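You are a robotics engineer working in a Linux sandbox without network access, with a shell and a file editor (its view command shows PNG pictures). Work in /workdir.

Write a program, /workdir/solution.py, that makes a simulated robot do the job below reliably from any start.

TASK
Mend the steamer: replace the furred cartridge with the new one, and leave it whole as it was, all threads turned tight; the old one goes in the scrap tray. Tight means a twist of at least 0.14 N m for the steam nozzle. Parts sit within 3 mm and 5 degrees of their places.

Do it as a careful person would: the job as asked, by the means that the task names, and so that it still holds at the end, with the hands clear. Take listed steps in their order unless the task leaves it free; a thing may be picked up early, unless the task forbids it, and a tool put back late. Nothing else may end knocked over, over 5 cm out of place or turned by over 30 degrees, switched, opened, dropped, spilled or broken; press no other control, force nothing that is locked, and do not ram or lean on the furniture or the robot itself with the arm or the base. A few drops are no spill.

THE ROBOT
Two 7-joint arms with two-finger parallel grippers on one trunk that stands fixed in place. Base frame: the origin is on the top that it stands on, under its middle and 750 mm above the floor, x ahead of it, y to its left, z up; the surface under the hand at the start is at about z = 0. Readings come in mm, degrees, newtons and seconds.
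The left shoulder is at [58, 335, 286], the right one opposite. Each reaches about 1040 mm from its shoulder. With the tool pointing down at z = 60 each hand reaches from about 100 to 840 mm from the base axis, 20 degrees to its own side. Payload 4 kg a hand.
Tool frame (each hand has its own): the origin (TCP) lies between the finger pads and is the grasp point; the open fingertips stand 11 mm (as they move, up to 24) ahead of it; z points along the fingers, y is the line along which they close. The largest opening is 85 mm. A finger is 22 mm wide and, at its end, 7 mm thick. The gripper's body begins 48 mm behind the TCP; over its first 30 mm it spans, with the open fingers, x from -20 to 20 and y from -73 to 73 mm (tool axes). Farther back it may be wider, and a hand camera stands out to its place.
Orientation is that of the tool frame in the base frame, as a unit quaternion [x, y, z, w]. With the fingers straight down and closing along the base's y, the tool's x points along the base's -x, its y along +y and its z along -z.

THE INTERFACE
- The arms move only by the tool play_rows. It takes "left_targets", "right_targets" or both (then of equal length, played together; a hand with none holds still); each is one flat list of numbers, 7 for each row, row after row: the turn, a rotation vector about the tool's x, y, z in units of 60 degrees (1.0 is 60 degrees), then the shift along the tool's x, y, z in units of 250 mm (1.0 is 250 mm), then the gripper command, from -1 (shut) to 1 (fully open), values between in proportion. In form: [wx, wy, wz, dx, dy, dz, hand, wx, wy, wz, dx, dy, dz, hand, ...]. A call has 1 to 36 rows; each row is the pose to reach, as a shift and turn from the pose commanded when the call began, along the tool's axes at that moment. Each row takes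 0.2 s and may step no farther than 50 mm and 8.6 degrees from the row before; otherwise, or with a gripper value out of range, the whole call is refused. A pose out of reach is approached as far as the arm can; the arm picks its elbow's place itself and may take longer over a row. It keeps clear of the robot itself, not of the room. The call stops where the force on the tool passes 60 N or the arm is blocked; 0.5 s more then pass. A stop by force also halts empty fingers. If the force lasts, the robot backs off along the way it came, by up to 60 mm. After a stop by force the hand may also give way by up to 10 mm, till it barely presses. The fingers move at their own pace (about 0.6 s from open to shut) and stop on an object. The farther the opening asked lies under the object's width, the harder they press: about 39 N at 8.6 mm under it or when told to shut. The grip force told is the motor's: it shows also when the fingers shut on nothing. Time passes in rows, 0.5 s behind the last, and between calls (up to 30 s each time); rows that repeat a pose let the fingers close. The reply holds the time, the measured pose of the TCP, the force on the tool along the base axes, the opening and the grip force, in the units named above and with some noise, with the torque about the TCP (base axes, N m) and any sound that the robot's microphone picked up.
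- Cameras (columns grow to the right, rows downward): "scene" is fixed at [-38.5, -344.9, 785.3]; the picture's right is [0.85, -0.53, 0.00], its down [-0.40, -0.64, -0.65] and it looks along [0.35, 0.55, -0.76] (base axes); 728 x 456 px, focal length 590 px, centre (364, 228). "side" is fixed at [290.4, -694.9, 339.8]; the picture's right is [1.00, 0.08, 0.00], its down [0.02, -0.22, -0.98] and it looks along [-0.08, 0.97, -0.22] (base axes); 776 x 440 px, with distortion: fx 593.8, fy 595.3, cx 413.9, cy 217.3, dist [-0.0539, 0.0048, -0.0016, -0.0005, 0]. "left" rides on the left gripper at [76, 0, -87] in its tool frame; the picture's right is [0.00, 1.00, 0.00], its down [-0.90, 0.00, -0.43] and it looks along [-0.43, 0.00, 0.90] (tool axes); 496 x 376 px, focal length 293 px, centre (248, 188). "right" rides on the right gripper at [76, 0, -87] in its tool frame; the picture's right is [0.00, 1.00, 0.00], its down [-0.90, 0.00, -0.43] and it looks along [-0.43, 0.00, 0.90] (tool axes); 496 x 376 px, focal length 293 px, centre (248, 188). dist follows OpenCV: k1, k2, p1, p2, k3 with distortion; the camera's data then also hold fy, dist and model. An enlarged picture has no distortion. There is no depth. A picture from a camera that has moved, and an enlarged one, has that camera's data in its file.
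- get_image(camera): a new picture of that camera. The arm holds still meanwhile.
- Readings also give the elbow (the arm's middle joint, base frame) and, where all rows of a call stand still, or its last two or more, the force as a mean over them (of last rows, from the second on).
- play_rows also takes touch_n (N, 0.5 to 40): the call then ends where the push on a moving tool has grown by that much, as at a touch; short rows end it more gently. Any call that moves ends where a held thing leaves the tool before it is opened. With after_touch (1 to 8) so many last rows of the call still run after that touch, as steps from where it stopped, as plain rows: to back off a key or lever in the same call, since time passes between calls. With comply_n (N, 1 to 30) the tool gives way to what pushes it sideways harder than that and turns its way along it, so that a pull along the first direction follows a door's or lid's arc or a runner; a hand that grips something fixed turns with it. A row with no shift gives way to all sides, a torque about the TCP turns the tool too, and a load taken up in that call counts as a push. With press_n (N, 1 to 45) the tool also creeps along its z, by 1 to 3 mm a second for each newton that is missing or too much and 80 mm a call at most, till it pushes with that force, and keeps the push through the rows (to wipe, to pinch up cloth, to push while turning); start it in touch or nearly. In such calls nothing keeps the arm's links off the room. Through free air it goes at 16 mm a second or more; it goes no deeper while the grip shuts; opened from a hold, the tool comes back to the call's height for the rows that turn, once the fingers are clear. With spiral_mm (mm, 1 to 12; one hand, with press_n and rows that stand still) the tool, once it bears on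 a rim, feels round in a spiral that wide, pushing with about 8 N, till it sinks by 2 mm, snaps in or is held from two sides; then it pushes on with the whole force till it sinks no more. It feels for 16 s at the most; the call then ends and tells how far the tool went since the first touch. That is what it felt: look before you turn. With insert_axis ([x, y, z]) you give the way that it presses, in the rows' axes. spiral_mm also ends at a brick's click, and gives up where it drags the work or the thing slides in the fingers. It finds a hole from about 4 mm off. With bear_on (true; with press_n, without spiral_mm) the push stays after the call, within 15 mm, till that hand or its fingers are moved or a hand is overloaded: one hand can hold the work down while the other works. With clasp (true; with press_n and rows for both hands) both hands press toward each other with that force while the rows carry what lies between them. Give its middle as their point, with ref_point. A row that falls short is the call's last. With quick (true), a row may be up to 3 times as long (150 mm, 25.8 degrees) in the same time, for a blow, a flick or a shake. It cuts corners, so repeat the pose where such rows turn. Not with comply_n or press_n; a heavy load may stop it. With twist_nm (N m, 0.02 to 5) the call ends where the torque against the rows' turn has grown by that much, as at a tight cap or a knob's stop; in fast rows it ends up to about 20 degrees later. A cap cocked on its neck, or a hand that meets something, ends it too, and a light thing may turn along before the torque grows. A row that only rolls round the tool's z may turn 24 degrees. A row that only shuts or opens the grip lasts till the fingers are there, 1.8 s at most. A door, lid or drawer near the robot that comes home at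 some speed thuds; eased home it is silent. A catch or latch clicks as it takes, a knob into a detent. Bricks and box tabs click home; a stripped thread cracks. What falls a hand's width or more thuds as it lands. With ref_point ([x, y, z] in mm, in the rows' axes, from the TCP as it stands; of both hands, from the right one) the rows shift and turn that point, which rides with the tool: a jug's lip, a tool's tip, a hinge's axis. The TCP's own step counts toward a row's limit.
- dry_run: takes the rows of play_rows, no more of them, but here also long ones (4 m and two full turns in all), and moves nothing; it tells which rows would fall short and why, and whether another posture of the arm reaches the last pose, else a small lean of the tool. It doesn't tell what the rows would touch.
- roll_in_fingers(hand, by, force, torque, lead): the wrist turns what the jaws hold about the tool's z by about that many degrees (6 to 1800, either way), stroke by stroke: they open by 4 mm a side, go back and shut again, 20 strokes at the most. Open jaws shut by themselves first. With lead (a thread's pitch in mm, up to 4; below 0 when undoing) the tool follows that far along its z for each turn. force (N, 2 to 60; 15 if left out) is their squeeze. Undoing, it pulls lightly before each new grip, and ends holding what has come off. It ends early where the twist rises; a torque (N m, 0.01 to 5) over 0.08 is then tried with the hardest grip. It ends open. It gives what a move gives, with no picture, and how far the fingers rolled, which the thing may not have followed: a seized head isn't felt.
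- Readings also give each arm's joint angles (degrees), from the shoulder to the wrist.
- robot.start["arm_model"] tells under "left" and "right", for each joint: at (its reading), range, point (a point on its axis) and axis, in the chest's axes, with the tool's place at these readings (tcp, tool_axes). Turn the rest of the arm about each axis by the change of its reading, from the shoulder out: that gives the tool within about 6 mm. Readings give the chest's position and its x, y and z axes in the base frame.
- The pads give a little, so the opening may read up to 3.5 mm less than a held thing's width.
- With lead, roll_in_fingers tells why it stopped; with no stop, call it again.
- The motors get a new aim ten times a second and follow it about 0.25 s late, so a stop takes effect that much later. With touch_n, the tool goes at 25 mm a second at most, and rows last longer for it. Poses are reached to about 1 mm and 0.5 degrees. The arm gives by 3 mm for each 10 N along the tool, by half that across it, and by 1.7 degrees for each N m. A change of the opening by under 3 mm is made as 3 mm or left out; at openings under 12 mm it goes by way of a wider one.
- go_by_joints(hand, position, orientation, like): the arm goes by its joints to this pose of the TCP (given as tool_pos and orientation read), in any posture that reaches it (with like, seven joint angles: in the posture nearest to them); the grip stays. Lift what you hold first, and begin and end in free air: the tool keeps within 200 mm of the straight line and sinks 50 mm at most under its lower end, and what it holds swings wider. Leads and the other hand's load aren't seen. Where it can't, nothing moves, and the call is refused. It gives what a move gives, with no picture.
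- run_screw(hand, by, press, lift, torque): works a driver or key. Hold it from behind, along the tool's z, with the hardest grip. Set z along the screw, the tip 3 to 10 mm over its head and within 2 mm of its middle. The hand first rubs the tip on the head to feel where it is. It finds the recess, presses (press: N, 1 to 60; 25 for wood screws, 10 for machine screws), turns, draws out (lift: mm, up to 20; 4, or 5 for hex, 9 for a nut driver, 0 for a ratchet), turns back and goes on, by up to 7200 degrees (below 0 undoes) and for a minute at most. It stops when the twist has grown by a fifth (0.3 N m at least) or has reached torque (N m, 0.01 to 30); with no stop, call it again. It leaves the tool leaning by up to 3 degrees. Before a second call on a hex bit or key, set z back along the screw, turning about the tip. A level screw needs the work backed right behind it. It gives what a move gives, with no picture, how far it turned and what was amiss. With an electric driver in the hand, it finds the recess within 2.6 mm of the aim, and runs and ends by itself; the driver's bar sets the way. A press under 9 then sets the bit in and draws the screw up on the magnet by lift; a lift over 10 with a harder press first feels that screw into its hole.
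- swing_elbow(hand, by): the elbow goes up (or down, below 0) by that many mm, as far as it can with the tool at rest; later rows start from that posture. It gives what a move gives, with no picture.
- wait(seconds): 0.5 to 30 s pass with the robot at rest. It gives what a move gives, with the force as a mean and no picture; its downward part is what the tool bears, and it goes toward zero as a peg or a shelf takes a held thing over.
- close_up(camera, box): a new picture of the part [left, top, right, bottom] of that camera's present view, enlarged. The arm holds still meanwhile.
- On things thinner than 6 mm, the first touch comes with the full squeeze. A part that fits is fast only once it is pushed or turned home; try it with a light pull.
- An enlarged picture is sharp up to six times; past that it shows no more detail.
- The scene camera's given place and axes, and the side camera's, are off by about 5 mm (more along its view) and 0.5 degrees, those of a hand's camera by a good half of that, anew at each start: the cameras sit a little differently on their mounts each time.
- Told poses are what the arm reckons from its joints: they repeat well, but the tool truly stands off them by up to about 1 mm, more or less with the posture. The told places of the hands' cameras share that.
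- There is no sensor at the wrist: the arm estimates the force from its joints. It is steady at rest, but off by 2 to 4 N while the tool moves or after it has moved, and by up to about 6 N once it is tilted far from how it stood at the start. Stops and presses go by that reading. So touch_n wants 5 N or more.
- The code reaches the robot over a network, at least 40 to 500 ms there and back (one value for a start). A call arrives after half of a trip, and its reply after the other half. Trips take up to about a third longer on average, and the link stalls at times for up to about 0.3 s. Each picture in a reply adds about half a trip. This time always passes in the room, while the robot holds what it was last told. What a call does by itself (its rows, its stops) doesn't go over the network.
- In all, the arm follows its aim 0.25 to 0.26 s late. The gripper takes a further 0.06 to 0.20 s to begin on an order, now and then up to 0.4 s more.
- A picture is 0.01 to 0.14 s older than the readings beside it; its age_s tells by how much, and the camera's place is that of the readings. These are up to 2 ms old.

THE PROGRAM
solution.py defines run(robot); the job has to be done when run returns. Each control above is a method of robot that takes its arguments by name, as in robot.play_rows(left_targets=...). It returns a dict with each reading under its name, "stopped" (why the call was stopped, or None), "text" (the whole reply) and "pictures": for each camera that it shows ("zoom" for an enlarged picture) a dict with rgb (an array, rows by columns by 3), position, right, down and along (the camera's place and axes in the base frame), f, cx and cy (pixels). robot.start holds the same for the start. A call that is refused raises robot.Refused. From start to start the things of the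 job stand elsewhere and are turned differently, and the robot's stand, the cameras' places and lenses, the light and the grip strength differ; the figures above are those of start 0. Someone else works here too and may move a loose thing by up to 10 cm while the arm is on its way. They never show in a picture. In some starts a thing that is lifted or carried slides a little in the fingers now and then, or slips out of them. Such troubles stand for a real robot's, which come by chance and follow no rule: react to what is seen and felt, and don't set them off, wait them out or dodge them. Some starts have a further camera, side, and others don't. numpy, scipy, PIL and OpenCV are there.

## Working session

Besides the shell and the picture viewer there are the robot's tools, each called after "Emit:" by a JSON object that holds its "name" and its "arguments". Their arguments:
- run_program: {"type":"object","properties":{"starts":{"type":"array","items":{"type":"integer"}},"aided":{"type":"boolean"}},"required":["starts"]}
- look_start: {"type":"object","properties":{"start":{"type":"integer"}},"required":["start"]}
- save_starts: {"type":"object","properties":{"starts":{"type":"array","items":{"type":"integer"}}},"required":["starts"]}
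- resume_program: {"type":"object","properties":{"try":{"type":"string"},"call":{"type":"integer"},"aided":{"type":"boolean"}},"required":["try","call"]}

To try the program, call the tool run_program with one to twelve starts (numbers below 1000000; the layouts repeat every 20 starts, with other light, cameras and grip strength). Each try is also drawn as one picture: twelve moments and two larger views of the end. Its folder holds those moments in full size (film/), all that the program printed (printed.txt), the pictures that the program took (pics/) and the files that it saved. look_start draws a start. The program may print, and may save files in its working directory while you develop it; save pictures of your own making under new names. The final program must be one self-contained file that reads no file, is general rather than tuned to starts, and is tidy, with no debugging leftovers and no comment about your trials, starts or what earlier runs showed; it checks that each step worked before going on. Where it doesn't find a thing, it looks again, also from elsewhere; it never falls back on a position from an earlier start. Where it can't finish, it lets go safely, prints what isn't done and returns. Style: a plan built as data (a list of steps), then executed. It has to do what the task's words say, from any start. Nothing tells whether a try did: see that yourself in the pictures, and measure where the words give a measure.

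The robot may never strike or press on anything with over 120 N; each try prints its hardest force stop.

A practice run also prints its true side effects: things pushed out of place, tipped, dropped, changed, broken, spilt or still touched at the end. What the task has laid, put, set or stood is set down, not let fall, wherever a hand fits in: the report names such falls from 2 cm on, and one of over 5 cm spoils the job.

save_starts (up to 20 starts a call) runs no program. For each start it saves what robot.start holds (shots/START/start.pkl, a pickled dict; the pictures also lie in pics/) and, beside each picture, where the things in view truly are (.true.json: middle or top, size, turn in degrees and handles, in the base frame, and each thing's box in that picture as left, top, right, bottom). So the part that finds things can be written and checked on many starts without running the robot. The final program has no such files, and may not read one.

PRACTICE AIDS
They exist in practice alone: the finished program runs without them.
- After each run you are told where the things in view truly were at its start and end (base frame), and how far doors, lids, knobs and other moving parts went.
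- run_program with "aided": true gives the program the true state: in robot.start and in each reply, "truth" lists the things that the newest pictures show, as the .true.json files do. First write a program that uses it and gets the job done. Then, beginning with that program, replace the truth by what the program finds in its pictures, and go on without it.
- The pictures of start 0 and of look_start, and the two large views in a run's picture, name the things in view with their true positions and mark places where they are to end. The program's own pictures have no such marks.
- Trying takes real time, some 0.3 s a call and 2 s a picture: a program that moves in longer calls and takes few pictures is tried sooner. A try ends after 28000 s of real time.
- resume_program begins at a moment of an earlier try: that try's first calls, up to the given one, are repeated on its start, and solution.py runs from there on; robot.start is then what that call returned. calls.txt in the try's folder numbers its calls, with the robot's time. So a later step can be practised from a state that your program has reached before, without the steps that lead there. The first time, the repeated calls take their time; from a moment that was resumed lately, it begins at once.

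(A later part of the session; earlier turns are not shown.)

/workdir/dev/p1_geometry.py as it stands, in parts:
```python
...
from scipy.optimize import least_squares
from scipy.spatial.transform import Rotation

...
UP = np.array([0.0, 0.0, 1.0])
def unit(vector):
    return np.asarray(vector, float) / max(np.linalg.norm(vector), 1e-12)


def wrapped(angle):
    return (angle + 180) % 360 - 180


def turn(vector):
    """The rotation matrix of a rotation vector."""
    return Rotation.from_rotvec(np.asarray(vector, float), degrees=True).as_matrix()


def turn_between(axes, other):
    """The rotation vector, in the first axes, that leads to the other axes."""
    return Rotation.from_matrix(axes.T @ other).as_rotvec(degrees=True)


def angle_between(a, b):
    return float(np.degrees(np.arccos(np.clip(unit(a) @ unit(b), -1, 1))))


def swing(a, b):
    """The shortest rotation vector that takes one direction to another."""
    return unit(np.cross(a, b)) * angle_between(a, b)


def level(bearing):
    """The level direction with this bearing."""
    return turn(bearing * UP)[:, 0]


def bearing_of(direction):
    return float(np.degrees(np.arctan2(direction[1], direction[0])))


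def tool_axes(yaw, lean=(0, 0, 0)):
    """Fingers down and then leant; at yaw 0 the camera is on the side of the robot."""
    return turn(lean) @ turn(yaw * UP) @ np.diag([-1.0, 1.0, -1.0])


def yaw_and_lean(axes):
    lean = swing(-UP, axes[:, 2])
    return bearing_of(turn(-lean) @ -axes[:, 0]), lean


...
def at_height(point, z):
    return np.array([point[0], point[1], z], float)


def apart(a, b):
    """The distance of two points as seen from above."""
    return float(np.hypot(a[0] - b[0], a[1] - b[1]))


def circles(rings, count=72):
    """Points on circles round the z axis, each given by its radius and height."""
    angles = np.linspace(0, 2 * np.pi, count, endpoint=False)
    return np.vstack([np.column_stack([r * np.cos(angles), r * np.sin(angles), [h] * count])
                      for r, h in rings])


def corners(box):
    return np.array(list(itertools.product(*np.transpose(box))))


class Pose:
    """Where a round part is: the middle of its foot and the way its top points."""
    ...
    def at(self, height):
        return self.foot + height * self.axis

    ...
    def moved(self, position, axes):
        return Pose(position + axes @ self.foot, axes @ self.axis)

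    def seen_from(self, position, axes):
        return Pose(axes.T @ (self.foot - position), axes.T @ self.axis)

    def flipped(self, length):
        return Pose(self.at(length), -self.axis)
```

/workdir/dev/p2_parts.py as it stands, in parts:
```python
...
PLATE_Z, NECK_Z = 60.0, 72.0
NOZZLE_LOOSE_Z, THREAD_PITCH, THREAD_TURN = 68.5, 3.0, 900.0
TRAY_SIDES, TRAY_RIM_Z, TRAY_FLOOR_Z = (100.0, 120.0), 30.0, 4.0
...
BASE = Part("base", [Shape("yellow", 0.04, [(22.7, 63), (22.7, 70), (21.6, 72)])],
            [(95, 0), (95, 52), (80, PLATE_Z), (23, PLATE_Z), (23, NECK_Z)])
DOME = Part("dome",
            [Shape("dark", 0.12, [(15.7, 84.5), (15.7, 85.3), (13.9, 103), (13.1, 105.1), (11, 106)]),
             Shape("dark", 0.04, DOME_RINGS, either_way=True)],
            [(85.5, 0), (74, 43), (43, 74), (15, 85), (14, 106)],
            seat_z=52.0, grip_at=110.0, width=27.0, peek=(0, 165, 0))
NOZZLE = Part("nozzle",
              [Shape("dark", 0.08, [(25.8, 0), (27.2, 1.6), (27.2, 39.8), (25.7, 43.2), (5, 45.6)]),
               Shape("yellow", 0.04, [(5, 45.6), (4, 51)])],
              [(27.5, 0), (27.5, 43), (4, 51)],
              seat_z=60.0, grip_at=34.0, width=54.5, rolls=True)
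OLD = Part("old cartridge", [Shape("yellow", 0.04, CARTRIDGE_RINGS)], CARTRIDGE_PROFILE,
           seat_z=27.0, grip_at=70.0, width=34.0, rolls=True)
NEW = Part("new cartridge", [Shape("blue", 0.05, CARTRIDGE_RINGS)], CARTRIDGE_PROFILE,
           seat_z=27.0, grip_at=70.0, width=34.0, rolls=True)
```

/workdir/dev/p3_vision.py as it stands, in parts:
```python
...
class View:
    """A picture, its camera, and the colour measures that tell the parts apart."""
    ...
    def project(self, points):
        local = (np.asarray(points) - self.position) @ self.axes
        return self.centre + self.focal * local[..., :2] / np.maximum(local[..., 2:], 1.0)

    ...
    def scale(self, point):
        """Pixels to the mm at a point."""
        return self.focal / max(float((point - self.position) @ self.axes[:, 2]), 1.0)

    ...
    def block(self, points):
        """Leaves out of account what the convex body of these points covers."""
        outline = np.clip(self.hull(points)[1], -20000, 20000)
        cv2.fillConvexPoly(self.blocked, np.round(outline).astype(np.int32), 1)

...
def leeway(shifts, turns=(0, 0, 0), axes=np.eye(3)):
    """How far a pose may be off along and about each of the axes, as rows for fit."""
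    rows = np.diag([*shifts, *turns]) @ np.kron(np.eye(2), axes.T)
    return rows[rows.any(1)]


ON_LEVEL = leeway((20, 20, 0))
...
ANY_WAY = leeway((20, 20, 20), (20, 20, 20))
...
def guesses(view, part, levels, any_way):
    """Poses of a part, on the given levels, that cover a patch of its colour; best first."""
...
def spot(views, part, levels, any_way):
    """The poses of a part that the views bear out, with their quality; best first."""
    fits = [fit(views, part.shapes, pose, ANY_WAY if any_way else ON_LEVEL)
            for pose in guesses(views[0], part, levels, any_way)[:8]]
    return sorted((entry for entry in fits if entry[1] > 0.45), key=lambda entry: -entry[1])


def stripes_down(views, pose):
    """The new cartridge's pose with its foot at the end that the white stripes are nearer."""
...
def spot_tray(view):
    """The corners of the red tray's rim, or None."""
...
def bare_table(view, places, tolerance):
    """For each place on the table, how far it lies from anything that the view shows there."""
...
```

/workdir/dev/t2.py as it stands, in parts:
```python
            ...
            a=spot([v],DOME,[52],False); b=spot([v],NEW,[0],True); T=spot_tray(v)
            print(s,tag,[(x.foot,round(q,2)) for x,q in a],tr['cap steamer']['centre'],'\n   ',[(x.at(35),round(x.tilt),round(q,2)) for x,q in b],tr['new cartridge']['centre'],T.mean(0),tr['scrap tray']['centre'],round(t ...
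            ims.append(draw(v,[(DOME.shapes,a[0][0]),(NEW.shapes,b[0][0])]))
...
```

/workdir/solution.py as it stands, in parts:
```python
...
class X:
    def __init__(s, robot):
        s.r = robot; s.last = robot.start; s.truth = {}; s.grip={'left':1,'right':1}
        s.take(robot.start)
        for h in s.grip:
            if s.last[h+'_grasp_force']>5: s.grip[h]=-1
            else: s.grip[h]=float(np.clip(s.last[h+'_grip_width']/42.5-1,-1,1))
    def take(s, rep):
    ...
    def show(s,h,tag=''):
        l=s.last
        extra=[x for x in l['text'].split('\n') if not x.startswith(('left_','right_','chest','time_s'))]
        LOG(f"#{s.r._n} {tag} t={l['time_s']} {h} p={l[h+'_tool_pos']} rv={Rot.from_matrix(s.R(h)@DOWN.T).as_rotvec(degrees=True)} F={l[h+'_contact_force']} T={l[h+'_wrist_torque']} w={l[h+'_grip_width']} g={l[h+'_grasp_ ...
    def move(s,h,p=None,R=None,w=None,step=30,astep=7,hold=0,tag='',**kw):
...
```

View /tmp/a.png

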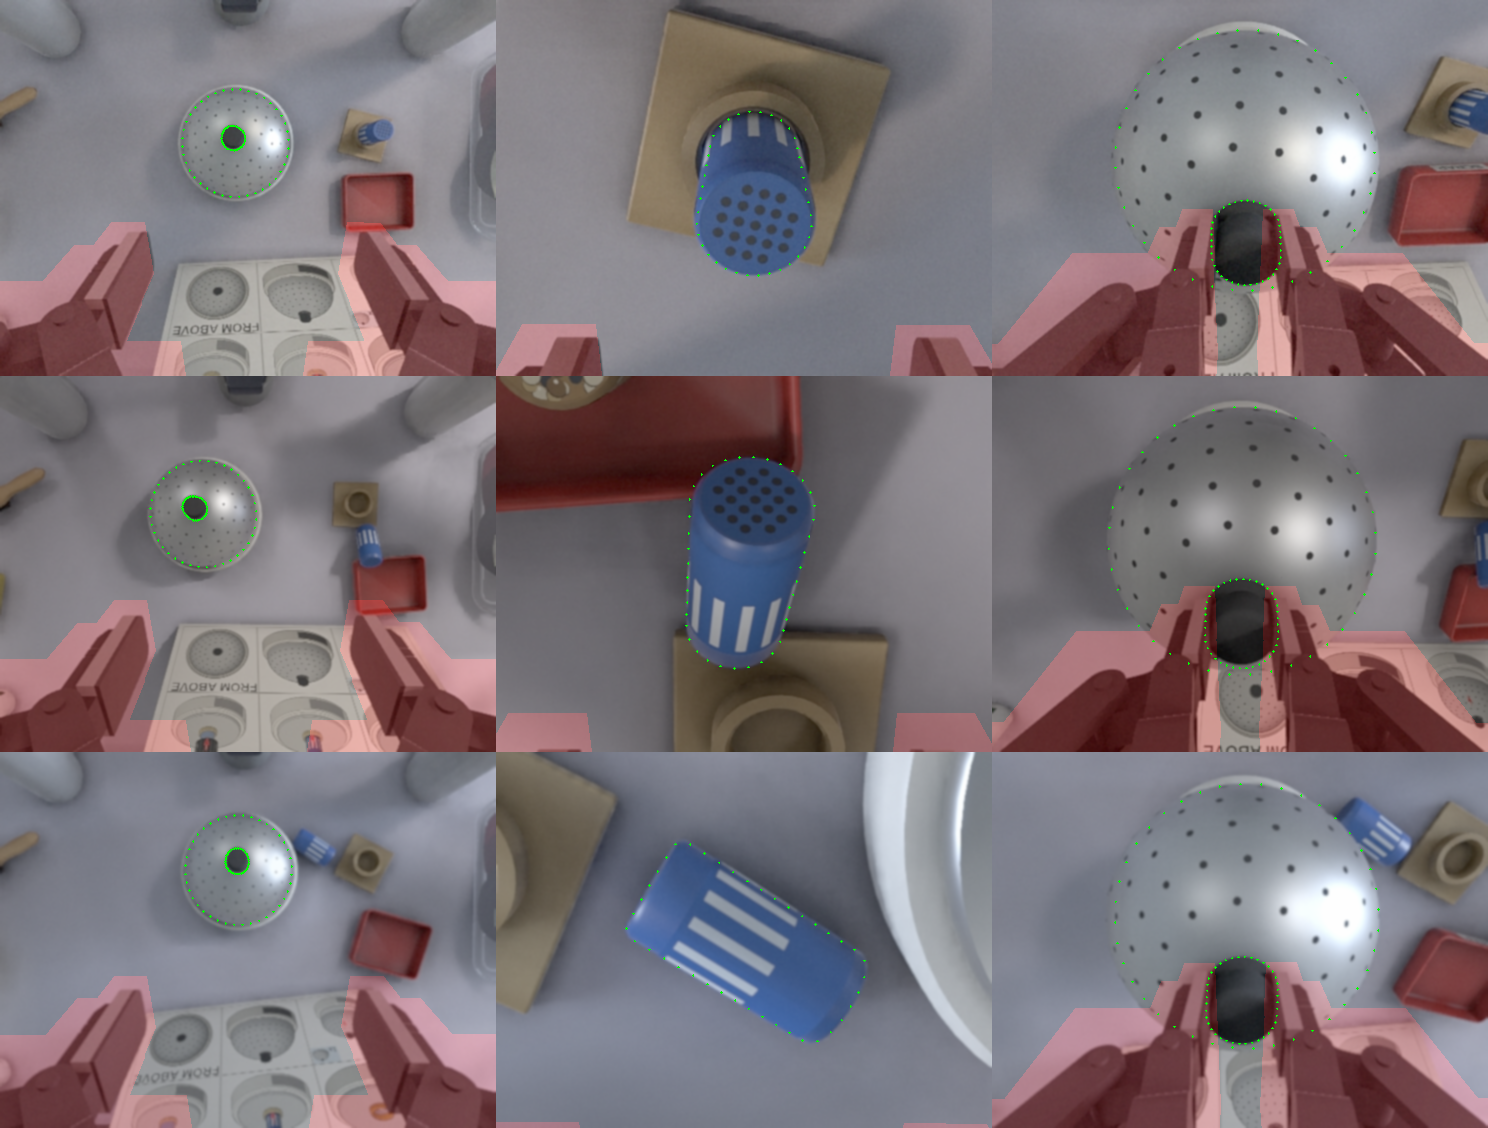

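```bash
cd /workdir/dev && cat > p4_arm.py <<'E'

# ---------------------------------------------------------------- the arms

FULL_OPENING = 85.0
TOUCH = 10.0
HAND_BODY = np.array([[[-20, -73, -100], [20, 73, -48]],      # links
                      [[-46, -46, -320], [46, 46, -95]],      # wrist
                      [[40, -25, -120], [107, 25, -76]],      # camera
                      [[-62, -20, -120], [-38, 20, -78]],     # box opposite the camera
                      [[40, -30, -200], [85, 30, -160]]], float)


class Trouble(Exception):
    """Something is not as it should be; the step begins afresh."""


def fingertips(opening):
    """How far the fingertips stand ahead of the grasp point."""
    return np.interp(opening, [0, 34, 54, FULL_OPENING], [24, 22.7, 19.6, 11])


def finger_boxes(opening):
    """The fingers as boxes in the tool frame, each a lowest and a highest corner."""
    half, tip = opening / 2, fingertips(opening)
    finger = np.array([[[-11, half, tip - 16], [11, half + 8, tip]],
                       [[-12, half, tip - 46], [12, half + 14, tip - 16]],
                       [[-20, half, tip - 75], [20, half + 33, tip - 46]]])
    return np.concatenate([finger, np.sort(finger * [1, -1, 1], axis=1)])


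def clearance(position, axes, opening, points):
    """How near a hand in this pose comes to the points or the table."""
    boxes = np.concatenate([finger_boxes(opening), HAND_BODY])
    local = (points[np.linalg.norm(points - position, axis=1) < 330] - position) @ axes
    gaps = np.maximum(np.maximum(boxes[:, :1] - local, local - boxes[:, 1:]), 0)
    lowest = position[2] + (boxes * axes[2]).min(1).sum(1).min()
    return min(np.linalg.norm(gaps, axis=-1).min(initial=100.0), 2 * (lowest - 4))


class Link:
    """The robot, its latest readings and the sounds that it has heard."""

    def __init__(self, robot):
        self.robot, self.reading, self.sounds = robot, robot.start, []

    def call(self, control, **arguments):
        try:
            reply = getattr(self.robot, control)(**arguments)
        except self.robot.Refused as refusal:
            raise Trouble(f"{control} was refused: {refusal}") from refusal
        if "left_tool_pos" in reply:
            self.reading = reply
        self.sounds += re.findall(r"heard: (.*)", reply["text"])
        return reply


class Arm:
    """One arm: the pose it was last told, its camera and what it holds."""

    def __init__(self, link, name):
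        self.link, self.name, self.side = link, name, 1 if name == "left" else -1
        joints = np.array(link.robot.start["arm_model"][name]["point"])
        self.shoulder = joints[1] + link.reading["chest position"]
        self.position, self.axes = self.measured()
        self.opening = FULL_OPENING
        self.held, self.hold = None, None
        self.mount, self.calibrated = np.zeros(6), False
        self.plain = View(link.robot.start["pictures"][name], self.mount)
        self.camera_at = self.axes.T @ (self.plain.position - self.position)
        self.camera_axes = self.axes.T @ self.plain.axes

    def read(self, name):
        return np.array(self.link.reading[f"{self.name}_{name}"], float)

    def measured(self):
        return self.read("tool_pos"), Rotation.from_quat(self.read("orientation")).as_matrix()

    def easy_yaw(self, position):
        """The yaw at which the last joint is in the middle of its range."""
        return bearing_of(position - self.shoulder) + 180

    def hang(self, axes):
        """How far the fingers, or what they hold, reach below the grasp point."""
        points = [corners(box) for box in (*finger_boxes(0), *finger_boxes(85), *HAND_BODY)]
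        if self.held:
            points.append(self.hold.place(self.held.surface))
        return -(np.vstack(points) @ axes[2]).min()

    def path(self, start, position, axes, step, turn_step):
        """Poses from a start to a pose, turning the way that the last joint has room for."""
        (yaw, lean), (end_yaw, end_lean) = yaw_and_lean(start[1]), yaw_and_lean(axes)
        change = wrapped(end_yaw - yaw)
        roll = change - self.side * self.read("joint angles")[6] - wrapped(
            self.easy_yaw(position) - self.easy_yaw(self.position))
        if abs(roll) > 180 and abs(change) > 0.1:
            change -= 360 * np.sign(roll)
        count = int(1 + max(np.linalg.norm(position - start[0]) / step,
                            (abs(change) + np.linalg.norm(end_lean - lean)) / turn_step) - 1e-6)
        return [(start[0] + share * (position - start[0]),
                 tool_axes(yaw + share * change, lean + share * (end_lean - lean)))
                for share in np.linspace(0, 1, max(count, 1) + 1)[1:]]

    def rows(self, poses):
        rows, last = [], np.zeros(3)
        for position, axes in poses:
            vector = turn_between(self.axes, axes)
            if vector @ last < 0 and np.linalg.norm(last) > 90:
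                vector -= 360 * unit(vector)
            shift = self.axes.T @ (position - self.position)
            rows += [*vector / 60, *shift / 250, 2 * self.opening / FULL_OPENING - 1]
            last = vector
        return {f"{self.name}_targets": [float(value) for value in rows]}

    def reaches(self, position, axes, back=60):
        """Whether the arm can come to a pose along the tool's own axis."""
        poses = self.path((self.position, self.axes), position - back * axes[:, 2], axes, 80, 30)
        return "fall short" not in self.link.call(
            "dry_run", **self.rows(poses + [(position, axes)]))["text"]

    def play(self, poses, **options):
        """Plays the poses as rows. Returns False if a touch or a twist ended them early."""
        size = 36 if np.linalg.norm(turn_between(self.axes, poses[0][1])) < 4.5 else 21
        for first in range(0, len(poses), size):
            chunk = poses[first:first + size]
            reply = self.link.call("play_rows", **self.rows(chunk), **options)
            self.position, self.axes = chunk[-1]
            position, axes = self.measured()
            loaded = np.linalg.norm(self.read("contact_force")) > 8
            short = (np.linalg.norm(position - self.position) > (12 if loaded else 3)
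                     or np.linalg.norm(turn_between(self.axes, axes)) > 3)
            if reply["stopped"] or short or "press_n" in options:
                self.position, self.axes = position, axes
            if self.held and self.read("grip_width") < self.held.width - 8:
                part, self.held = self.held, None
                raise Trouble(f"the {part.name} has slipped out of the fingers")
            if reply["stopped"] and not options:
                raise Trouble(f"the {self.name} arm was stopped: {reply['stopped']}")
            if reply["stopped"] or (short and "press_n" not in options):
                return False
        return True

    def move(self, position, axes=None, step=30.0, **options):
        axes = self.axes if axes is None else axes
        poses = self.path((self.position, self.axes), position, axes, step, 8.0)
        return self.play(poses, **options)

    def feel(self, position, force=TOUCH, step=5.0):
        """Goes straight to a place unless it meets something. Returns whether it got there.

        The force reading drifts, so a touch counts only if it comes again at once.
        """
        while not self.move(position, step=step, touch_n=force):
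            touched = self.position
            probe = touched + unit(position - touched) * min(7, np.linalg.norm(position - touched))
            if not self.move(probe, step=1.0, touch_n=force):
                return False
        return True

    def roll(self, angle, rise=0.0, step=22.0, **options):
        """Turns the tool about its own axis, anticlockwise as seen from behind it."""
        shares = np.linspace(0, 1, int(np.ceil(abs(angle) / step)) + 1)[1:]
        return self.play([(self.position - share * rise * self.axes[:, 2],
                           self.axes @ turn(-share * angle * UP)) for share in shares], **options)

    def grip(self, opening):
        self.opening = opening
        self.play([(self.position, self.axes)])

    def shut_on(self, part):
        self.grip(0.0)
        width = self.read("grip_width")
        if abs(width - part.width) > 5:
            raise Trouble(f"the fingers shut to {width:.0f} mm, not on the {part.name}")

    def let_go(self, part):
        self.held = None
        self.grip(part.width + 22)

    def look(self, points=None, margin=15.0):
        """A picture from the hand's camera, enlarged round the points if there are any."""
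        if points is None:
            picture = self.link.call("get_image", camera=self.name)["pictures"][self.name]
        else:
            box = self.box_round(points, margin)
            picture = self.link.call("close_up", camera=self.name, box=box)["pictures"]["zoom"]
        view = View(picture, self.mount)
        position, axes = self.measured()
        for box in finger_boxes(self.read("grip_width")):
            view.block(position + corners(box + [[-1], [1]]) @ axes.T)
        return view

    def box_round(self, points, margin):
        position, axes = self.measured()
        plain = self.plain
        plain.position, plain.axes = position + axes @ self.camera_at, axes @ self.camera_axes
        pixels = np.clip(plain.project(points), 0, plain.size)
        span = np.ptp(pixels, axis=0) + 2 * margin * plain.scale(points.mean(0))
        size = plain.size * np.clip((span / plain.size).max(), 1 / 6, 1)
        corner = np.clip((pixels.min(0) + pixels.max(0) - size) / 2, 0, plain.size - size)
        return [int(value) for value in (*corner, *(corner + size))]

    def held_pose(self):
        return self.hold.moved(*self.measured())

    def measure_hold(self):
        """Sees how the held part sits in the fingers, since it may have slid."""
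        part, pose = self.held, self.held_pose()
        view = self.look(pose.place(part.surface))
        freedom = leeway((5, 1, 5), (1, 6, 1), self.axes)
        fits = [fit([view], part.shapes, start, freedom) for start in (pose, *(
            Pose(pose.foot + shift * self.axes[:, 2], pose.axis) for shift in (8, 16)))]
        pose, quality = max(fits, key=lambda entry: entry[1])
        if quality > 0.4:
            self.hold = pose.seen_from(*self.measured())
        return view

E
cat > p5_job.py <<'E'

# ---------------------------------------------------------------- the job

HOVER = 70.0
STROKE = 176.0
SURE = 0.55
TIGHT = 0.45
REST = np.array([330.0, 620.0, 380.0])
MEETINGS = [np.array([380.0, 110.0, 215.0]), np.array([330.0, 100.0, 260.0])]
LOOKOUTS = [(np.array([x, y, z], float), tool_axes(yaw, turn(yaw * UP) @ [0, pitch, 0]))
            for x, y, z, yaw, pitch in [(335, 20, 415, 0, 22), (310, 200, 360, 0, 20),
                                        (340, -170, 380, -15, 20), (250, 100, 340, -180, 10),
                                        (280, -150, 340, -180, 10)]]


class Job:
    """What is known of the table, and the steps that work on it."""

    def __init__(self, robot):
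        self.link = Link(robot)
        self.arm, self.idle = Arm(self.link, "right"), Arm(self.link, "left")
        self.poses = {}     # of the parts that are in no hand, as last seen
        self.mounted = [BASE, OLD, NOZZLE, DOME]
        self.tray = None
        self.overviews = []
        self.spoilt = []    # places where the hand or a part has met something unforeseen

    # ---- moving among the things

    def obstacles(self, without=None):
        points = [pose.place(part.surface) for part, pose in self.poses.items()
                  if part is not without]
        if self.tray is not None:
            for start, end in zip(self.tray, np.roll(self.tray, 1, axis=0)):
                points += [np.linspace(start, end, 30) - drop * UP for drop in (0, 10, 20)]
        column = circles([(48, z) for z in range(0, 260, 12)], 32)
        points += [at_height(arm.shoulder, 0) + column for arm in (self.arm, self.idle)]
        return np.vstack(points)

    def safe_height(self, *all_axes):
        top = max([110, *(pose.place(part.surface)[:, 2].max() for part, pose in self.poses.items())])
        return top + 14 + max(self.arm.hang(axes) for axes in (*all_axes, tool_axes(0)))

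    def travel(self, position, axes):
        """Goes up, across over everything, and down to a pose."""
        arm = self.arm
        height = self.safe_height(arm.axes, axes)
        if apart(position, arm.position) > 8 or np.linalg.norm(turn_between(arm.axes, axes)) > 8:
            if arm.position[2] < height - 1:
                arm.move(at_height(arm.position, height))
            arm.move(at_height(position, max(height, position[2])), axes, step=25)
        elif position[2] < arm.position[2]:
            arm.move(at_height(position, max(position[2], min(height, arm.position[2]))), axes)
        else:
            arm.move(position, axes)
        if apart(position, arm.position) > 12:
            raise Trouble(f"the {arm.name} arm falls short")
        if arm.position[2] > position[2] + 0.5 and not arm.feel(position):
            self.spoilt.append((position, axes))
            raise Trouble("something is in the way")

    def choose(self, options, opening, without=None):
        """The reachable one of the (cost, position, axes) options that has most room."""
        arm, points, scored = self.arm, self.obstacles(without), []
        for cost, position, axes in options:
            roll = abs(wrapped(yaw_and_lean(axes)[0] - arm.easy_yaw(position)))
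            room = clearance(position, axes, opening, points)
            tried = sum(np.linalg.norm(position - place) < 15 and angle_between(axes[:, 1], way[:, 1]) < 25
                        for place, way in self.spoilt)
            if roll < 150 and room > 1:
                scored.append((cost + 0.1 * max(roll - 100, 0) + 15 * tried - min(room, 14),
                               position, axes))
        scored.sort(key=lambda entry: entry[0])
        for _, position, axes in scored[:3] + scored[3::max(1, len(scored) // 12)]:
            if arm.reaches(position, axes):
                return position, axes
        return None

    def yaws(self, position, roll=0.0):
        """Every yaw, with a cost that grows with its distance from the wanted one."""
        wanted = self.arm.easy_yaw(position) + roll
        return [(abs(off) / 60, wanted + off) for off in range(-165, 181, 15)]

    def rest(self, arm):
        """Takes an arm out to its side, above all things."""
        position = REST * [1, arm.side, 1]
        arm.move(at_height(arm.position, max(arm.position[2], 330)))
        arm.move(position, tool_axes(arm.easy_yaw(position)))

    def change_arms(self):
        self.rest(self.arm)
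        self.arm, self.idle = self.idle, self.arm
        self.straighten()

    def straighten(self):
        """Brings the resting arm at work into the posture with its elbow up."""
        arm = self.arm
        like = [-arm.side * bearing_of(arm.position - arm.shoulder), 10, 0, 85, 0, 85, 0]
        if np.abs(arm.read("joint angles") - like).max() > 90:
            self.link.call("go_by_joints", hand=arm.name, like=like,
                           position=arm.position.tolist(),
                           orientation=Rotation.from_matrix(arm.axes).as_quat().tolist())

    # ---- seeing

    def look(self, points=None, margin=15.0):
        view = self.arm.look(points, margin)
        if self.arm.held:
            view.block(self.arm.held_pose().place(self.arm.held.surface * 1.03))
        return view

    def note(self, part, pose):
        """Keeps a part's pose; a part of the steamer tells where all of it is."""
        if part not in self.mounted:
            self.poses[part] = pose
            return
        for other in self.mounted:
            z = self.poses[other].foot[2] if other in self.poses else other.seat_z
            self.poses[other] = Pose(at_height(pose.foot, z))

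    def levels(self, part):
        if part in self.mounted:
            return [self.poses[part].foot[2] if part in self.poses else part.seat_z]
        return [0.0, PLATE_Z, part.seat_z]

    def sight(self, part, guess=None):
        """Measures a part near a guess, by a close look. Returns whether it is there."""
        guess = guess or self.poses[part]
        loose = part not in self.mounted
        view = self.look(np.vstack([guess.place(shape.points) for shape in part.shapes]))
        if part is BASE and len(self.mounted) > 1:
            view.block(guess.place(circles([(18.5, NECK_Z), (18.5, 98)])))
        pose, quality = fit([view], part.shapes, guess, ANY_WAY if loose else ON_LEVEL)
        if quality < 0.8:
            levels = [guess.foot[2]] if not loose else self.levels(part)
            pose, quality = max([(pose, quality), *spot([view], part, levels, loose)],
                                key=lambda entry: entry[1])
        if quality < SURE or not -15 < pose.at(part.middle)[2] < 190:
            return False
        if part is NEW:
            pose = stripes_down([view], pose)
        elif part is OLD and pose.axis[2] < 0:
            pose = pose.flipped(part.length)
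        if loose and pose.tilt < 8:
            pose = fit([view], part.shapes, Pose(pose.at(part.middle) - part.middle * UP),
                       UPRIGHT, reaches=(3, 1.5, 1))[0]
        self.note(part, pose)
        return True

    def search(self, found_in, what):
        """Looks from here and then from each lookout, till found_in likes a view."""
        arm = self.arm
        height = self.safe_height(arm.axes)
        if arm.position[2] < height:
            arm.move(at_height(arm.position, height))
        if found_in(self.look()):
            return
        for position, axes in LOOKOUTS:
            if arm.side > 0:
                mirror = np.diag([1.0, -1.0, 1.0])
                position, axes = mirror @ position, mirror @ axes @ mirror
            arm.move(position, axes)
            if found_in(self.look()):
                return
        raise Trouble(f"the {what} is nowhere to be seen")

    def part_in(self, view, part):
        """Takes a close look at each place where the view may show the part."""
        tried = []
        for guess in guesses(view, part, self.levels(part), part not in self.mounted):
            pixel = view.project(guess.at(part.middle))
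            if len(tried) < 4 and all(np.linalg.norm(pixel - other) > 15 for other in tried):
                tried.append(pixel)
                if self.sight(part, guess):
                    return True
        return False

    def find(self, part):
        self.search(lambda view: self.part_in(view, part), part.name)

    def tray_in(self, view):
        rim = spot_tray(view)
        self.tray = self.tray if rim is None else rim
        return rim is not None

    def landmark(self):
        """The part by which the steamer is best seen as it now is."""
        return next((part for part in (DOME, NOZZLE) if part in self.mounted), BASE)

    def measure_steamer(self):
        """Measures the steamer from close by, looking past what the hand holds."""
        arm, part = self.arm, self.landmark()
        for _ in range(3):
            before = self.poses[BASE].foot
            axes = tool_axes(arm.easy_yaw(before))
            peek = np.zeros(3)
            if arm.held is DOME:
                axes = tool_axes(yaw_and_lean(arm.axes)[0])
            if arm.held:
                peek = axes @ arm.held.peek
                if arm.held is DOME and peek @ (arm.position - before) > 0:
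                    peek = -peek
            self.travel(at_height(before - peek, max(self.safe_height(axes), 165)), axes)
            if not self.sight(part):
                self.find(part)
            elif apart(before, self.poses[BASE].foot) < 15:
                return
        raise Trouble("the steamer does not stay where it was seen")

    def calibrate(self):
        """Finds how the camera sits on the hand, by views of the steamer from opposite sides."""
        arm, part = self.arm, self.landmark()
        arm.grip(FULL_OPENING)
        self.measure_steamer()
        pose, shapes, sightings = self.poses[part], part.shapes[:1], []
        low = self.poses[self.mounted[-1]].at(self.mounted[-1].length)[2] + 18
        yaw = arm.easy_yaw(pose.foot)
        for roll, aside, up in [(-88, 0, HOVER), (-88, 0, 0), (88, 0, 0), (88, 40, HOVER)]:
            axes = tool_axes(yaw + roll)
            arm.move(at_height(pose.foot - aside * axes[:, 0], low + up), axes)
            view = arm.look(pose.place(shapes[0].points))
            seen, quality = fit([view], shapes, pose, ON_LEVEL, reaches=(9, 5, 2.5, 1.2, 1))
            if quality < SURE:
                raise Trouble(f"the {part.name} is no longer in view")
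            sightings.append((view, seen.at(part.middle)))
        mount, middle, miss = camera_mount(sightings, pose.at(part.middle)[2])
        if miss > 1.0:
            raise Trouble("the views of the steamer do not agree")
        arm.mount, arm.calibrated = mount, True
        self.note(part, Pose(middle))

    # ---- taking hold

    def grasps(self, part, pose, roll):
        """The ways to take a part: along its axis if it stands, else across it near its foot."""
        if pose.tilt < 35:
            for cost, yaw in self.yaws(pose.foot, roll):
                yield cost, pose.at(part.grip_at), tool_axes(yaw, swing(UP, pose.axis))
        elif part.rolls:
            across = unit(-UP + pose.axis[2] * pose.axis + 1e-3 * level(0))
            rounds = range(-30, 31, 15) if pose.tilt < 150 else range(0, 360, 30)
            for about, toward, sign, along, depth in itertools.product(
                    rounds, (0, 15, 30), (1, -1), (0, 6), (12, 9)):
                out = turn(about * pose.axis) @ across
                closing = sign * unit(np.cross(out, pose.axis))
                fingers = turn(toward * unit(np.cross(out, pose.axis))) @ out
                axes = np.column_stack([np.cross(closing, fingers), closing, fingers])
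                cost = (abs(about) + toward) / 10 + (sign < 0) + along / 3 + (12 - depth) / 3
                yield cost, pose.at(part.length - 50 + along * (-1 if part.length > 60 else 1)
                                    + (0 if part.length > 60 else 8)) - depth * fingers, axes

    def line_up(self, part, roll):
        """Brings the open hand to hover over a part. Returns the grasp, in the part's terms."""
        for _ in range(5):
            if part not in self.poses:
                self.find(part)
            before = self.poses[part]
            grasp = self.choose(self.grasps(part, before, roll), part.width + 22, part)
            if grasp is None:
                self.change_arms()
                grasp = self.choose(self.grasps(part, before, roll), part.width + 22, part)
            if grasp is None:
                if part not in self.mounted:
                    del self.poses[part]
                raise Trouble(f"no hand can get at the {part.name}")
            position, axes = grasp
            self.arm.opening = part.width + 22
            self.travel(position - HOVER * axes[:, 2], axes)
            if not self.sight(self.seen_by(part)):
                self.find(self.seen_by(part))
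                continue
            after = self.poses[part]
            if (np.linalg.norm(after.at(part.middle) - before.at(part.middle)) < 9
                    and angle_between(after.axis, before.axis) < 9):
                rotation = turn(swing(before.axis, after.axis))
                return after.foot + rotation @ (position - before.foot), rotation @ axes
        raise Trouble(f"the {part.name} does not stay where it was seen")

    def seen_by(self, part):
        """A cartridge in the steamer is found by the neck round it."""
        return BASE if part in self.mounted and part in (OLD, NEW) else part

    def grasp(self, part, roll=0.0):
        """Shuts a hand on a part where it is."""
        position, axes = self.line_up(part, roll)
        arm, before = self.arm, self.poses[part]
        arm.move(position - HOVER * axes[:, 2], axes)
        if not arm.feel(position):
            self.spoilt.append((position, axes))
            raise Trouble(f"the fingers met something on their way to the {part.name}")
        if self.sight(self.seen_by(part)):
            shift = at_height(self.poses[part].at(part.grip_at) - before.at(part.grip_at), 0)
            if np.linalg.norm(shift) > 12:
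                raise Trouble(f"the {part.name} has been moved")
            if part in self.mounted:
                arm.move(arm.position + at_height(position + shift - arm.measured()[0], 0))
        arm.shut_on(part)

    def take(self, part):
        """From here on the grasped part rides with the hand."""
        arm = self.arm
        arm.held, arm.hold = part, self.poses.pop(part).seen_from(*arm.measured())
        if part in self.mounted:
            self.mounted.remove(part)

    def pick_up(self, part):
        """Leaves a part in the hand at work, held along its axis and clear of all else."""
        if self.arm.held is not part:
            self.grasp(part)
            pose, seated = self.poses[part], part in self.mounted
            self.take(part)
            arm = self.arm
            if pose.tilt < 35:
                arm.move(arm.position + 20 * pose.axis, step=2)
                arm.move(arm.position + (35 if seated else 10) * pose.axis, step=4)
            else:
                arm.move(arm.position + 30 * unit(UP - arm.axes[:, 2]), step=5)
            arm.move(at_height(arm.position, self.safe_height(arm.axes)), step=15)
        if angle_between(self.arm.hold.axis, -UP) > 45:
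            self.hand_over(part)

    def hand_over(self, part):
        """The other hand takes a part, held across, by its top."""
        giver, taker = self.arm, self.idle
        giver.measure_hold()
        for meeting, bearing in itertools.product(MEETINGS, (90, 120, 60, 145)):
            half = np.radians(angle_between(giver.hold.axis, -UP) / 2)
            across = np.sin(half) * level(taker.side * bearing)
            axes = Rotation.align_vectors([across + np.cos(half) * UP, across - np.cos(half) * UP],
                                          [giver.hold.axis, UP])[0].as_matrix()
            position = meeting * [1, taker.side, 1]
            if giver.reaches(position, axes, back=0) and taker.reaches(
                    *self.end_on(part, giver.hold.moved(position, axes), axes)):
                break
        else:
            raise Trouble("the hands cannot meet")
        self.travel(position, axes)
        position, axes = self.end_on(part, giver.held_pose(), giver.axes)
        taker.opening = part.width + 22
        taker.move(position - HOVER * axes[:, 2], axes)
        giver.measure_hold()
        position, axes = self.end_on(part, giver.held_pose(), giver.axes)
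        taker.move(position - 45 * axes[:, 2], axes)
        if not taker.feel(position):
            raise Trouble("the hands met too soon")
        taker.shut_on(part)
        taker.held, taker.hold = part, giver.held_pose().seen_from(*taker.measured())
        giver.let_go(part)
        self.arm, self.idle = taker, giver
        giver.move(giver.position - 80 * giver.axes[:, 2], step=15)
        self.rest(giver)

    @staticmethod
    def end_on(part, pose, giver_axes):
        """The grasp from the top on a part that the other hand holds near its foot."""
        closing = unit(np.cross(giver_axes[:, 2], pose.axis))
        axes = np.column_stack([np.cross(closing, -pose.axis), closing, -pose.axis])
        return pose.at(max(part.grip_at, part.length - 3)), axes

    # ---- setting down

    def carrying(self, foot, yaw):
        """The tool's pose with the held part upright on its foot."""
        axes = tool_axes(yaw)
        axes = turn(swing(axes @ self.arm.hold.axis, UP)) @ axes
        return foot - axes @ self.arm.hold.foot, axes

    def lower_onto(self, foot, yaw, above=12.0, force=TOUCH):
        """Lowers the held part toward a place. Returns how far short of it the part stands."""
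        arm = self.arm
        position, axes = self.carrying(foot, yaw)
        self.travel(position + above * UP, axes)
        arm.move(arm.position + at_height(position - arm.measured()[0], 0), axes)
        arm.feel(at_height(arm.position, position[2] - 8), force, step=2)
        return arm.held_pose().foot[2] - foot[2]

    def release(self):
        """Opens the fingers and lifts them clear."""
        arm, part = self.arm, self.arm.held
        self.poses[part] = arm.held_pose()
        arm.let_go(part)
        arm.move(arm.position - HOVER * arm.axes[:, 2], step=15)

    def stand(self, feet):
        """Stands the held part on that one of the (cost, place) pairs which suits best."""
        arm, part = self.arm, self.arm.held
        arm.measure_hold()
        choice = self.choose([(cost + more, *self.carrying(foot, yaw)) for cost, foot in feet
                              for more, yaw in self.yaws(foot)], part.width + 22)
        if choice is None:
            raise Trouble(f"there is no room to set down the {part.name}")
        foot, yaw = arm.hold.moved(*choice).foot, yaw_and_lean(choice[1])[0]
        position, axes = choice
        self.travel(at_height(position, self.safe_height(axes)), axes)
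        arm.measure_hold()
        if self.lower_onto(foot, yaw, above=20) > 8:
            self.spoilt.append(choice)
            raise Trouble(f"the {part.name} met something above its place")
        self.release()

    def bare_places(self, part):
        """(cost, place) pairs on the bare table, near the steamer and out of the way."""
        places = np.array([(x, y, 0.0) for x in range(170, 480, 10) for y in range(-420, 430, 10)])
        reach = np.linalg.norm((places - self.arm.shoulder)[:, :2], axis=1)
        places = places[(reach > 265) & (reach < 620)]
        known = cKDTree(self.obstacles()[:, :2]).query(places[:, :2])[0]
        for other, pose in self.poses.items():
            keep_off = other.radius + (90 if other in (OLD, NEW) else 0)
            known = np.minimum(known, np.linalg.norm((places - pose.foot)[:, :2], axis=1) - keep_off)
        for place, _ in self.spoilt:
            known = np.minimum(known, np.linalg.norm((places - place)[:, :2], axis=1) + 10)
        for tolerance in (0.03, 0.045, 0.07):
            seen = np.max([bare_table(view, places, tolerance) for view in self.overviews], axis=0)
            room = np.minimum(seen + 8, known) - part.radius
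            cost = np.linalg.norm(places - self.poses[BASE].foot, axis=1) - 2 * np.minimum(room, 45)
            order = [index for index in np.argsort(cost) if room[index] > 18]
            if order:
                return [((cost[index] - cost.min()) / 20, places[index]) for index in order[:40:8]]
        return []

    # ---- the steps

    def survey(self):
        self.rest(self.idle)
        for position, axes in LOOKOUTS[:3]:
            self.arm.move(position, axes)
            view = self.look()
            self.overviews.append(view)
            for part in (DOME, NEW):
                if part not in self.poses:
                    self.part_in(view, part)
            if self.tray is None:
                self.tray_in(view)
        for part in (DOME, NEW):
            if part not in self.poses:
                self.find(part)
        if self.tray is None:
            self.search(self.tray_in, "scrap tray")

    def set_aside(self, part):
        self.pick_up(part)
        self.stand(self.bare_places(part))
        if not self.sight(part) or self.poses[part].tilt > 8:
            raise Trouble(f"the {part.name} does not stand where it was put")

    def unscrew(self, part):
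        self.grasp(part, roll=-STROKE / 2)
        arm, rise = self.arm, THREAD_PITCH * STROKE / 360
        for stroke in range(1, 12):
            arm.roll(STROKE, rise, step=8 if stroke == 1 else 15)
            z = min(self.poses[part].foot[2] + rise, NOZZLE_LOOSE_Z)
            self.poses[part] = Pose(at_height(self.poses[part].foot, z))
            if stroke * STROKE > THREAD_TURN:
                start = arm.position
                if arm.move(start + 10 * UP, step=1, touch_n=TOUCH):
                    self.take(part)
                    arm.hold.foot[2] -= 10
                    return
                arm.move(start)
            arm.let_go(part)
            arm.roll(-STROKE)
            arm.shut_on(part)
        raise Trouble(f"the {part.name} does not come off")

    def scrap(self, part):
        self.pick_up(part)
        arm = self.arm
        for _ in range(3):
            before = self.tray.mean(0)
            axes = tool_axes(arm.easy_yaw(before))
            self.travel(at_height(before - 50 * axes[:, 0], self.safe_height(axes)), axes)
            self.search(self.tray_in, "scrap tray")
            if apart(before, self.tray.mean(0)) < 20:
                break
        middle = at_height(self.tray.mean(0), TRAY_FLOOR_Z)
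        self.stand([(0, middle), *((3, middle + 15 * level(way)) for way in range(0, 360, 60))])
        self.check_scrapped(part)

    def check_scrapped(self, part):
        if not self.sight(part):
            self.find(part)
        self.tray_in(self.look())
        middle = self.poses[part].at(part.middle)
        rim = self.tray[:, :2].astype(np.float32)
        if cv2.pointPolygonTest(rim, middle[:2].tolist(), True) < 10 or middle[2] > 55:
            raise Trouble(f"the {part.name} is not in the tray")

    def ready_arm_for(self, part):
        """A part that lies goes from hand to hand, so the other camera is made ready."""
        if self.arm.held is part or self.idle.calibrated:
            return
        self.line_up(part, 0.0)
        if self.poses[part].tilt >= 35:
            self.change_arms()
            self.calibrate()
            self.change_arms()

    def over_steamer(self, part, z):
        """Brings the part to the steamer. Returns the place for its foot, and the yaw."""
        self.pick_up(part)
        self.measure_steamer()
        foot, yaw = at_height(self.poses[BASE].foot, z), yaw_and_lean(self.arm.axes)[0]
        self.arm.measure_hold()
        return foot, yaw

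    def insert(self, part):
        if part not in self.mounted:
            self.ready_arm_for(part)
            foot, yaw = self.over_steamer(part, part.seat_z)
            arm = self.arm
            short = self.lower_onto(foot, yaw, above=NECK_Z - part.seat_z + 10, force=26)
            if short > NECK_Z - part.seat_z - 6:
                arm.play([(arm.position, arm.axes)] * 2, press_n=30, spiral_mm=4)
                short = arm.held_pose().foot[2] - foot[2]
            if short > NECK_Z - part.seat_z - 8:
                raise Trouble(f"the {part.name} does not go into the neck")
            self.release()
            self.mounted.append(part)
            self.poses[part] = Pose(foot)
        for force in (30, 45, None):
            if self.standing_proud(part) < 2:
                return
            if force:
                self.press(part, force)
        raise Trouble(f"the {part.name} does not go home")

    def standing_proud(self, part):
        """How far the cartridge in the neck stands over its seat."""
        self.measure_steamer()
        seat = Pose(at_height(self.poses[BASE].foot, part.seat_z))
        view = self.look(seat.place(part.surface + 20 * UP))
        pose, quality = max((fit([view], part.shapes, Pose(seat.at(up)), leeway((0.2, 0.2, 10)))
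                             for up in (0, 10, 20, 30)), key=lambda entry: entry[1])
        if quality < 0.35:
            self.mounted.remove(part)
            del self.poses[part]
            raise Trouble(f"the {part.name} is not in the neck")
        self.poses[part] = Pose(seat.at(max(0, pose.foot[2] - part.seat_z)))
        return pose.foot[2] - part.seat_z

    def press(self, part, force):
        """Pushes on the top of a part with the shut fingers."""
        arm = self.arm
        top = self.poses[part].at(part.length + fingertips(0))
        self.travel(top + 30 * UP, tool_axes(yaw_and_lean(arm.axes)[0]))
        arm.grip(0.0)
        arm.feel(top - 3 * UP, step=2)
        arm.play([(arm.position, arm.axes)] * 10, press_n=force)
        arm.move(top + 30 * UP, step=10)
        arm.grip(part.width + 22)

    def put_on(self, part, z, above):
        """Sets a part on the steamer, lets it settle, and sees that it sits in the middle."""
        foot, yaw = self.over_steamer(part, z)
        short = self.lower_onto(foot, yaw, above)
        if short > 7:
            raise Trouble(f"the {part.name} does not go down on the steamer")
        if part is DOME:
            self.arm.play([(self.arm.position, self.arm.axes)] * 6, press_n=25)
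        self.release()
        view = self.look(Pose(foot).place(part.surface))
        pose, quality = fit([view], part.shapes, Pose(foot), ON_LEVEL)
        if quality < SURE or apart(pose.foot, foot) > 2.5:
            raise Trouble(f"the {part.name} sits askew")
        self.mounted.append(part)
        self.poses[part] = Pose(foot)

    def screw_on(self, part):
        if part not in self.mounted:
            self.put_on(part, NOZZLE_LOOSE_Z, above=40)
        self.grasp(part, roll=STROKE / 2)
        arm, turned = self.arm, 0.0
        while turned < THREAD_TURN + 400:
            done, stopped = self.screw_stroke(turned)
            turned += done
            z = max(NOZZLE_LOOSE_Z - THREAD_PITCH * turned / 360, part.seat_z)
            self.poses[part] = Pose(at_height(self.poses[part].foot, z))
            arm.let_go(part)
            if stopped:
                break
            arm.roll(done)
            arm.shut_on(part)
        else:
            self.mounted.remove(part)
            raise Trouble(f"the {part.name} does not take the thread")
        arm.move(arm.position + HOVER * UP, step=15)
        self.poses[part] = Pose(at_height(self.poses[part].foot, part.seat_z))

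    def screw_stroke(self, turned):
        """One stroke clockwise. Returns how far it turned, and whether the twist is tight."""
        arm, done = self.arm, 0.0
        slack = self.arm.read("wrist_torque")[2]
        while done < STROKE - 1:
            near = turned + done > THREAD_TURN - 61
            angle = min(STROKE - done, 36 if near else THREAD_TURN - 60 - turned - done)
            before = arm.axes
            free = arm.roll(-angle, -THREAD_PITCH * angle / 360, 1.5 if near else 8, twist_nm=0.3)
            done += turn_between(before, arm.axes)[2]
            if not free:
                for _ in range(5):
                    if arm.read("wrist_torque")[2] - slack > TIGHT:
                        return done, True
                    arm.play([(arm.position, arm.axes @ turn(1.5 * UP))] * 2)
                    done += 1.5
        return done, False

    def press_on(self, part):
        if part not in self.mounted:
            self.link.sounds.clear()
            self.put_on(part, part.seat_z, above=15)
        for force in (25, 35, 45, None):
            if any("snap" in sound or "click" in sound for sound in self.link.sounds):
                return
            if force:
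                self.press(part, force)
        raise Trouble(f"the {part.name} does not snap home")

    def withdraw(self):
        self.rest(self.arm)

    # ---- when a step goes wrong

    def recover(self):
        """Draws the hands back from whatever they touch; what is held stays held."""
        for arm in (self.idle, self.arm):
            if not arm.held and arm.opening < 50:
                arm.grip(min(max(arm.read("grip_width") + 22, 56), FULL_OPENING))
            if arm.position[2] < 300:
                arm.move(arm.position - 50 * arm.axes[:, 2], step=10)
        self.rest(self.idle)

    def give_up(self):
        """Sets down what is held and takes the hands away."""
        if self.arm.held:
            self.stand(self.bare_places(self.arm.held))
        self.rest(self.arm)


Step = namedtuple("Step", "name action parts", defaults=[()])

PLAN = [
    Step("look over the table", Job.survey),
    Step("measure the steamer", Job.calibrate),
    Step("set the dome aside", Job.set_aside, [DOME]),
    Step("unscrew the nozzle", Job.unscrew, [NOZZLE]),
    Step("set the nozzle aside", Job.set_aside, [NOZZLE]),
    Step("put the old cartridge in the scrap tray", Job.scrap, [OLD]),
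    Step("push the new cartridge home", Job.insert, [NEW]),
    Step("screw the nozzle on tight", Job.screw_on, [NOZZLE]),
    Step("press the dome on", Job.press_on, [DOME]),
    Step("take the hands away", Job.withdraw),
]
ATTEMPTS = 5


def attempt(name, action, *arguments):
    try:
        action(*arguments)
    except Trouble as trouble:
        print(f"{name}: {trouble}")
        return False
    return True


def run(robot):
    job = Job(robot)
    for number, step in enumerate(PLAN):
        for _ in range(ATTEMPTS):
            if attempt(step.name, step.action, job, *step.parts):
                break
            attempt("draw back", job.recover)
        else:
            attempt("let go", job.give_up)
            print("Not done:", "; ".join(left.name for left in PLAN[number:]))
            return
    print("The steamer is mended.")
E
sed -i 's/^from scipy.spatial.transform import Rotation/from scipy.spatial import cKDTree\nfrom scipy.spatial.transform import Rotation/' p1_geometry.py
cat > devtail.py <<'E'


# ======== development wrapper
import pickle as _pk, traceback as _tb, sys as _sys
np.set_printoptions(precision=2, suppress=True, linewidth=220)
_truth = {}
def LOG(*a):
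    with open("log.txt", "a") as f: f.write(" ".join(map(str, a)) + "\n")
_rec = []
_call = Link.call
def _where():
    names = []
    f = _sys._getframe(2)
    while f and f.f_code.co_name not in ("attempt", "run"):
        names.append(f.f_code.co_name); f = f.f_back
    return ">".join(n for n in names[::-1] if n not in ("play", "_play", "<lambda>") and not n.startswith("_"))
def _logged(self, control, **kw):
    r = _call(self, control, **kw)
    _rec.append((control, kw, r, _where()))
    for t in r.get("truth") or []:
        if "centre" in t and "size" in t: _truth[t["name"]] = t
    if control == "dry_run": LOG(f"  dry {_where()} {r['text'][:150]}")
    elif control in ("get_image", "close_up"): LOG(f"#{self.robot._n} pic {_where()}")
    elif control != "play_rows": LOG(f"#{self.robot._n} {control} {r['text'][:600]}")
    return r
Link.call = _logged
_play0 = Arm.play
def _play(self, poses, **o):
    try: return _play0(self, poses, **o)
    finally:
        r = self.link.reading; p, R = self.measured(); yaw, lean = yaw_and_lean(R)
        extra = [x[:200] for x in r["text"].split("\n") if not x.startswith(("left_", "right_", "chest", "time_s", "left joints", "right joints"))]
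        LOG(f"#{self.link.robot._n} {_rec[-1][3]} {self.name[0]} t={r['time_s']} p={p} e={p - poses[-1][0]} y={yaw:.0f} l={lean[:2]} F={self.read('contact_force')} Tz={self.read('wrist_torque')[2]} w={self.read('grip_width')} q7={self.read('joint angles')[6]:.0f} {o or ''} {extra or ''}")
Arm.play = _play
_TN = {DOME: "steam dome", NOZZLE: "steam nozzle", OLD: "furred cartridge", NEW: "new cartridge", BASE: "cap steamer"}
def _tr(part):
    t = _truth.get(_TN[part])
    return f"TRUE c={t['centre']} tilt={t['tilt']} yaw={t['yaw']}" if t else ""
_fit0 = fit
_q = []
def fit(*a, **k):
    r = _fit0(*a, **k); _q.append(round(r[1], 2)); return r
_sight0 = Job.sight
def _sight(self, part, guess=None):
    _q.clear(); ok = _sight0(self, part, guess); p = self.poses.get(part)
    LOG("   SIGHT", part.name, ok, _q, *([p.at(part.length / 2), f"tilt={p.tilt:.1f}"] if ok else []), _tr(part)); return ok
Job.sight = _sight
_mh0 = Arm.measure_hold
def _mh(self):
    _q.clear(); b = self.hold; r = _mh0(self); p = self.held_pose()
    LOG("   HOLD", self.held.name, _q, b.foot, b.axis, "->", self.hold.foot, self.hold.axis, p.at(self.held.length / 2), f"tilt={p.tilt:.1f}", _tr(self.held)); return r
Arm.measure_hold = _mh
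_cm0 = camera_mount
def camera_mount(s, h):
    r = _cm0(s, h); LOG("   MOUNT", *r, _q[-4:], _tr(BASE)); return r
_sp0 = Job.standing_proud
def _sp(self, part):
    r = _sp0(self, part); LOG("   PROUD", r, _q[-4:], _tr(part)); return r
Job.standing_proud = _sp
_att0 = attempt
def attempt(name, action, *a):
    LOG("=====", name)
    def act(*a):
        try: action(*a)
        except Trouble as t: LOG("!!!!! TROUBLE", t); raise
    return _att0(name, act, *a)
_run0 = run
def run(robot):
    try: _run0(robot)
    except Exception: print(_tb.format_exc()[-700:]); LOG(_tb.format_exc())
    finally: _pk.dump((robot.start, _rec), open("rec.pkl", "wb"))
E
cat > build.sh <<'E'
#!/bin/bash
# build.sh [dev] [extra.py]
cd /workdir/dev
cat p1_geometry.py p2_parts.py p3_vision.py p4_arm.py p5_job.py > ../solution.py
[ "$1" = dev ] && cat devtail.py >> ../solution.py
[ -n "$2" ] && cat "$2" >> ../solution.py
python3 -m pyflakes ../solution.py 2>/dev/null | grep -v redefinition; python3 -c "import ast;ast.parse(open('../solution.py').read())"; wc -l ../solution.py
E
chmod +x build.sh; ./build.sh dev; cd .. && python3 -c "import solution"
```

```text
1392 ../solution.py
```

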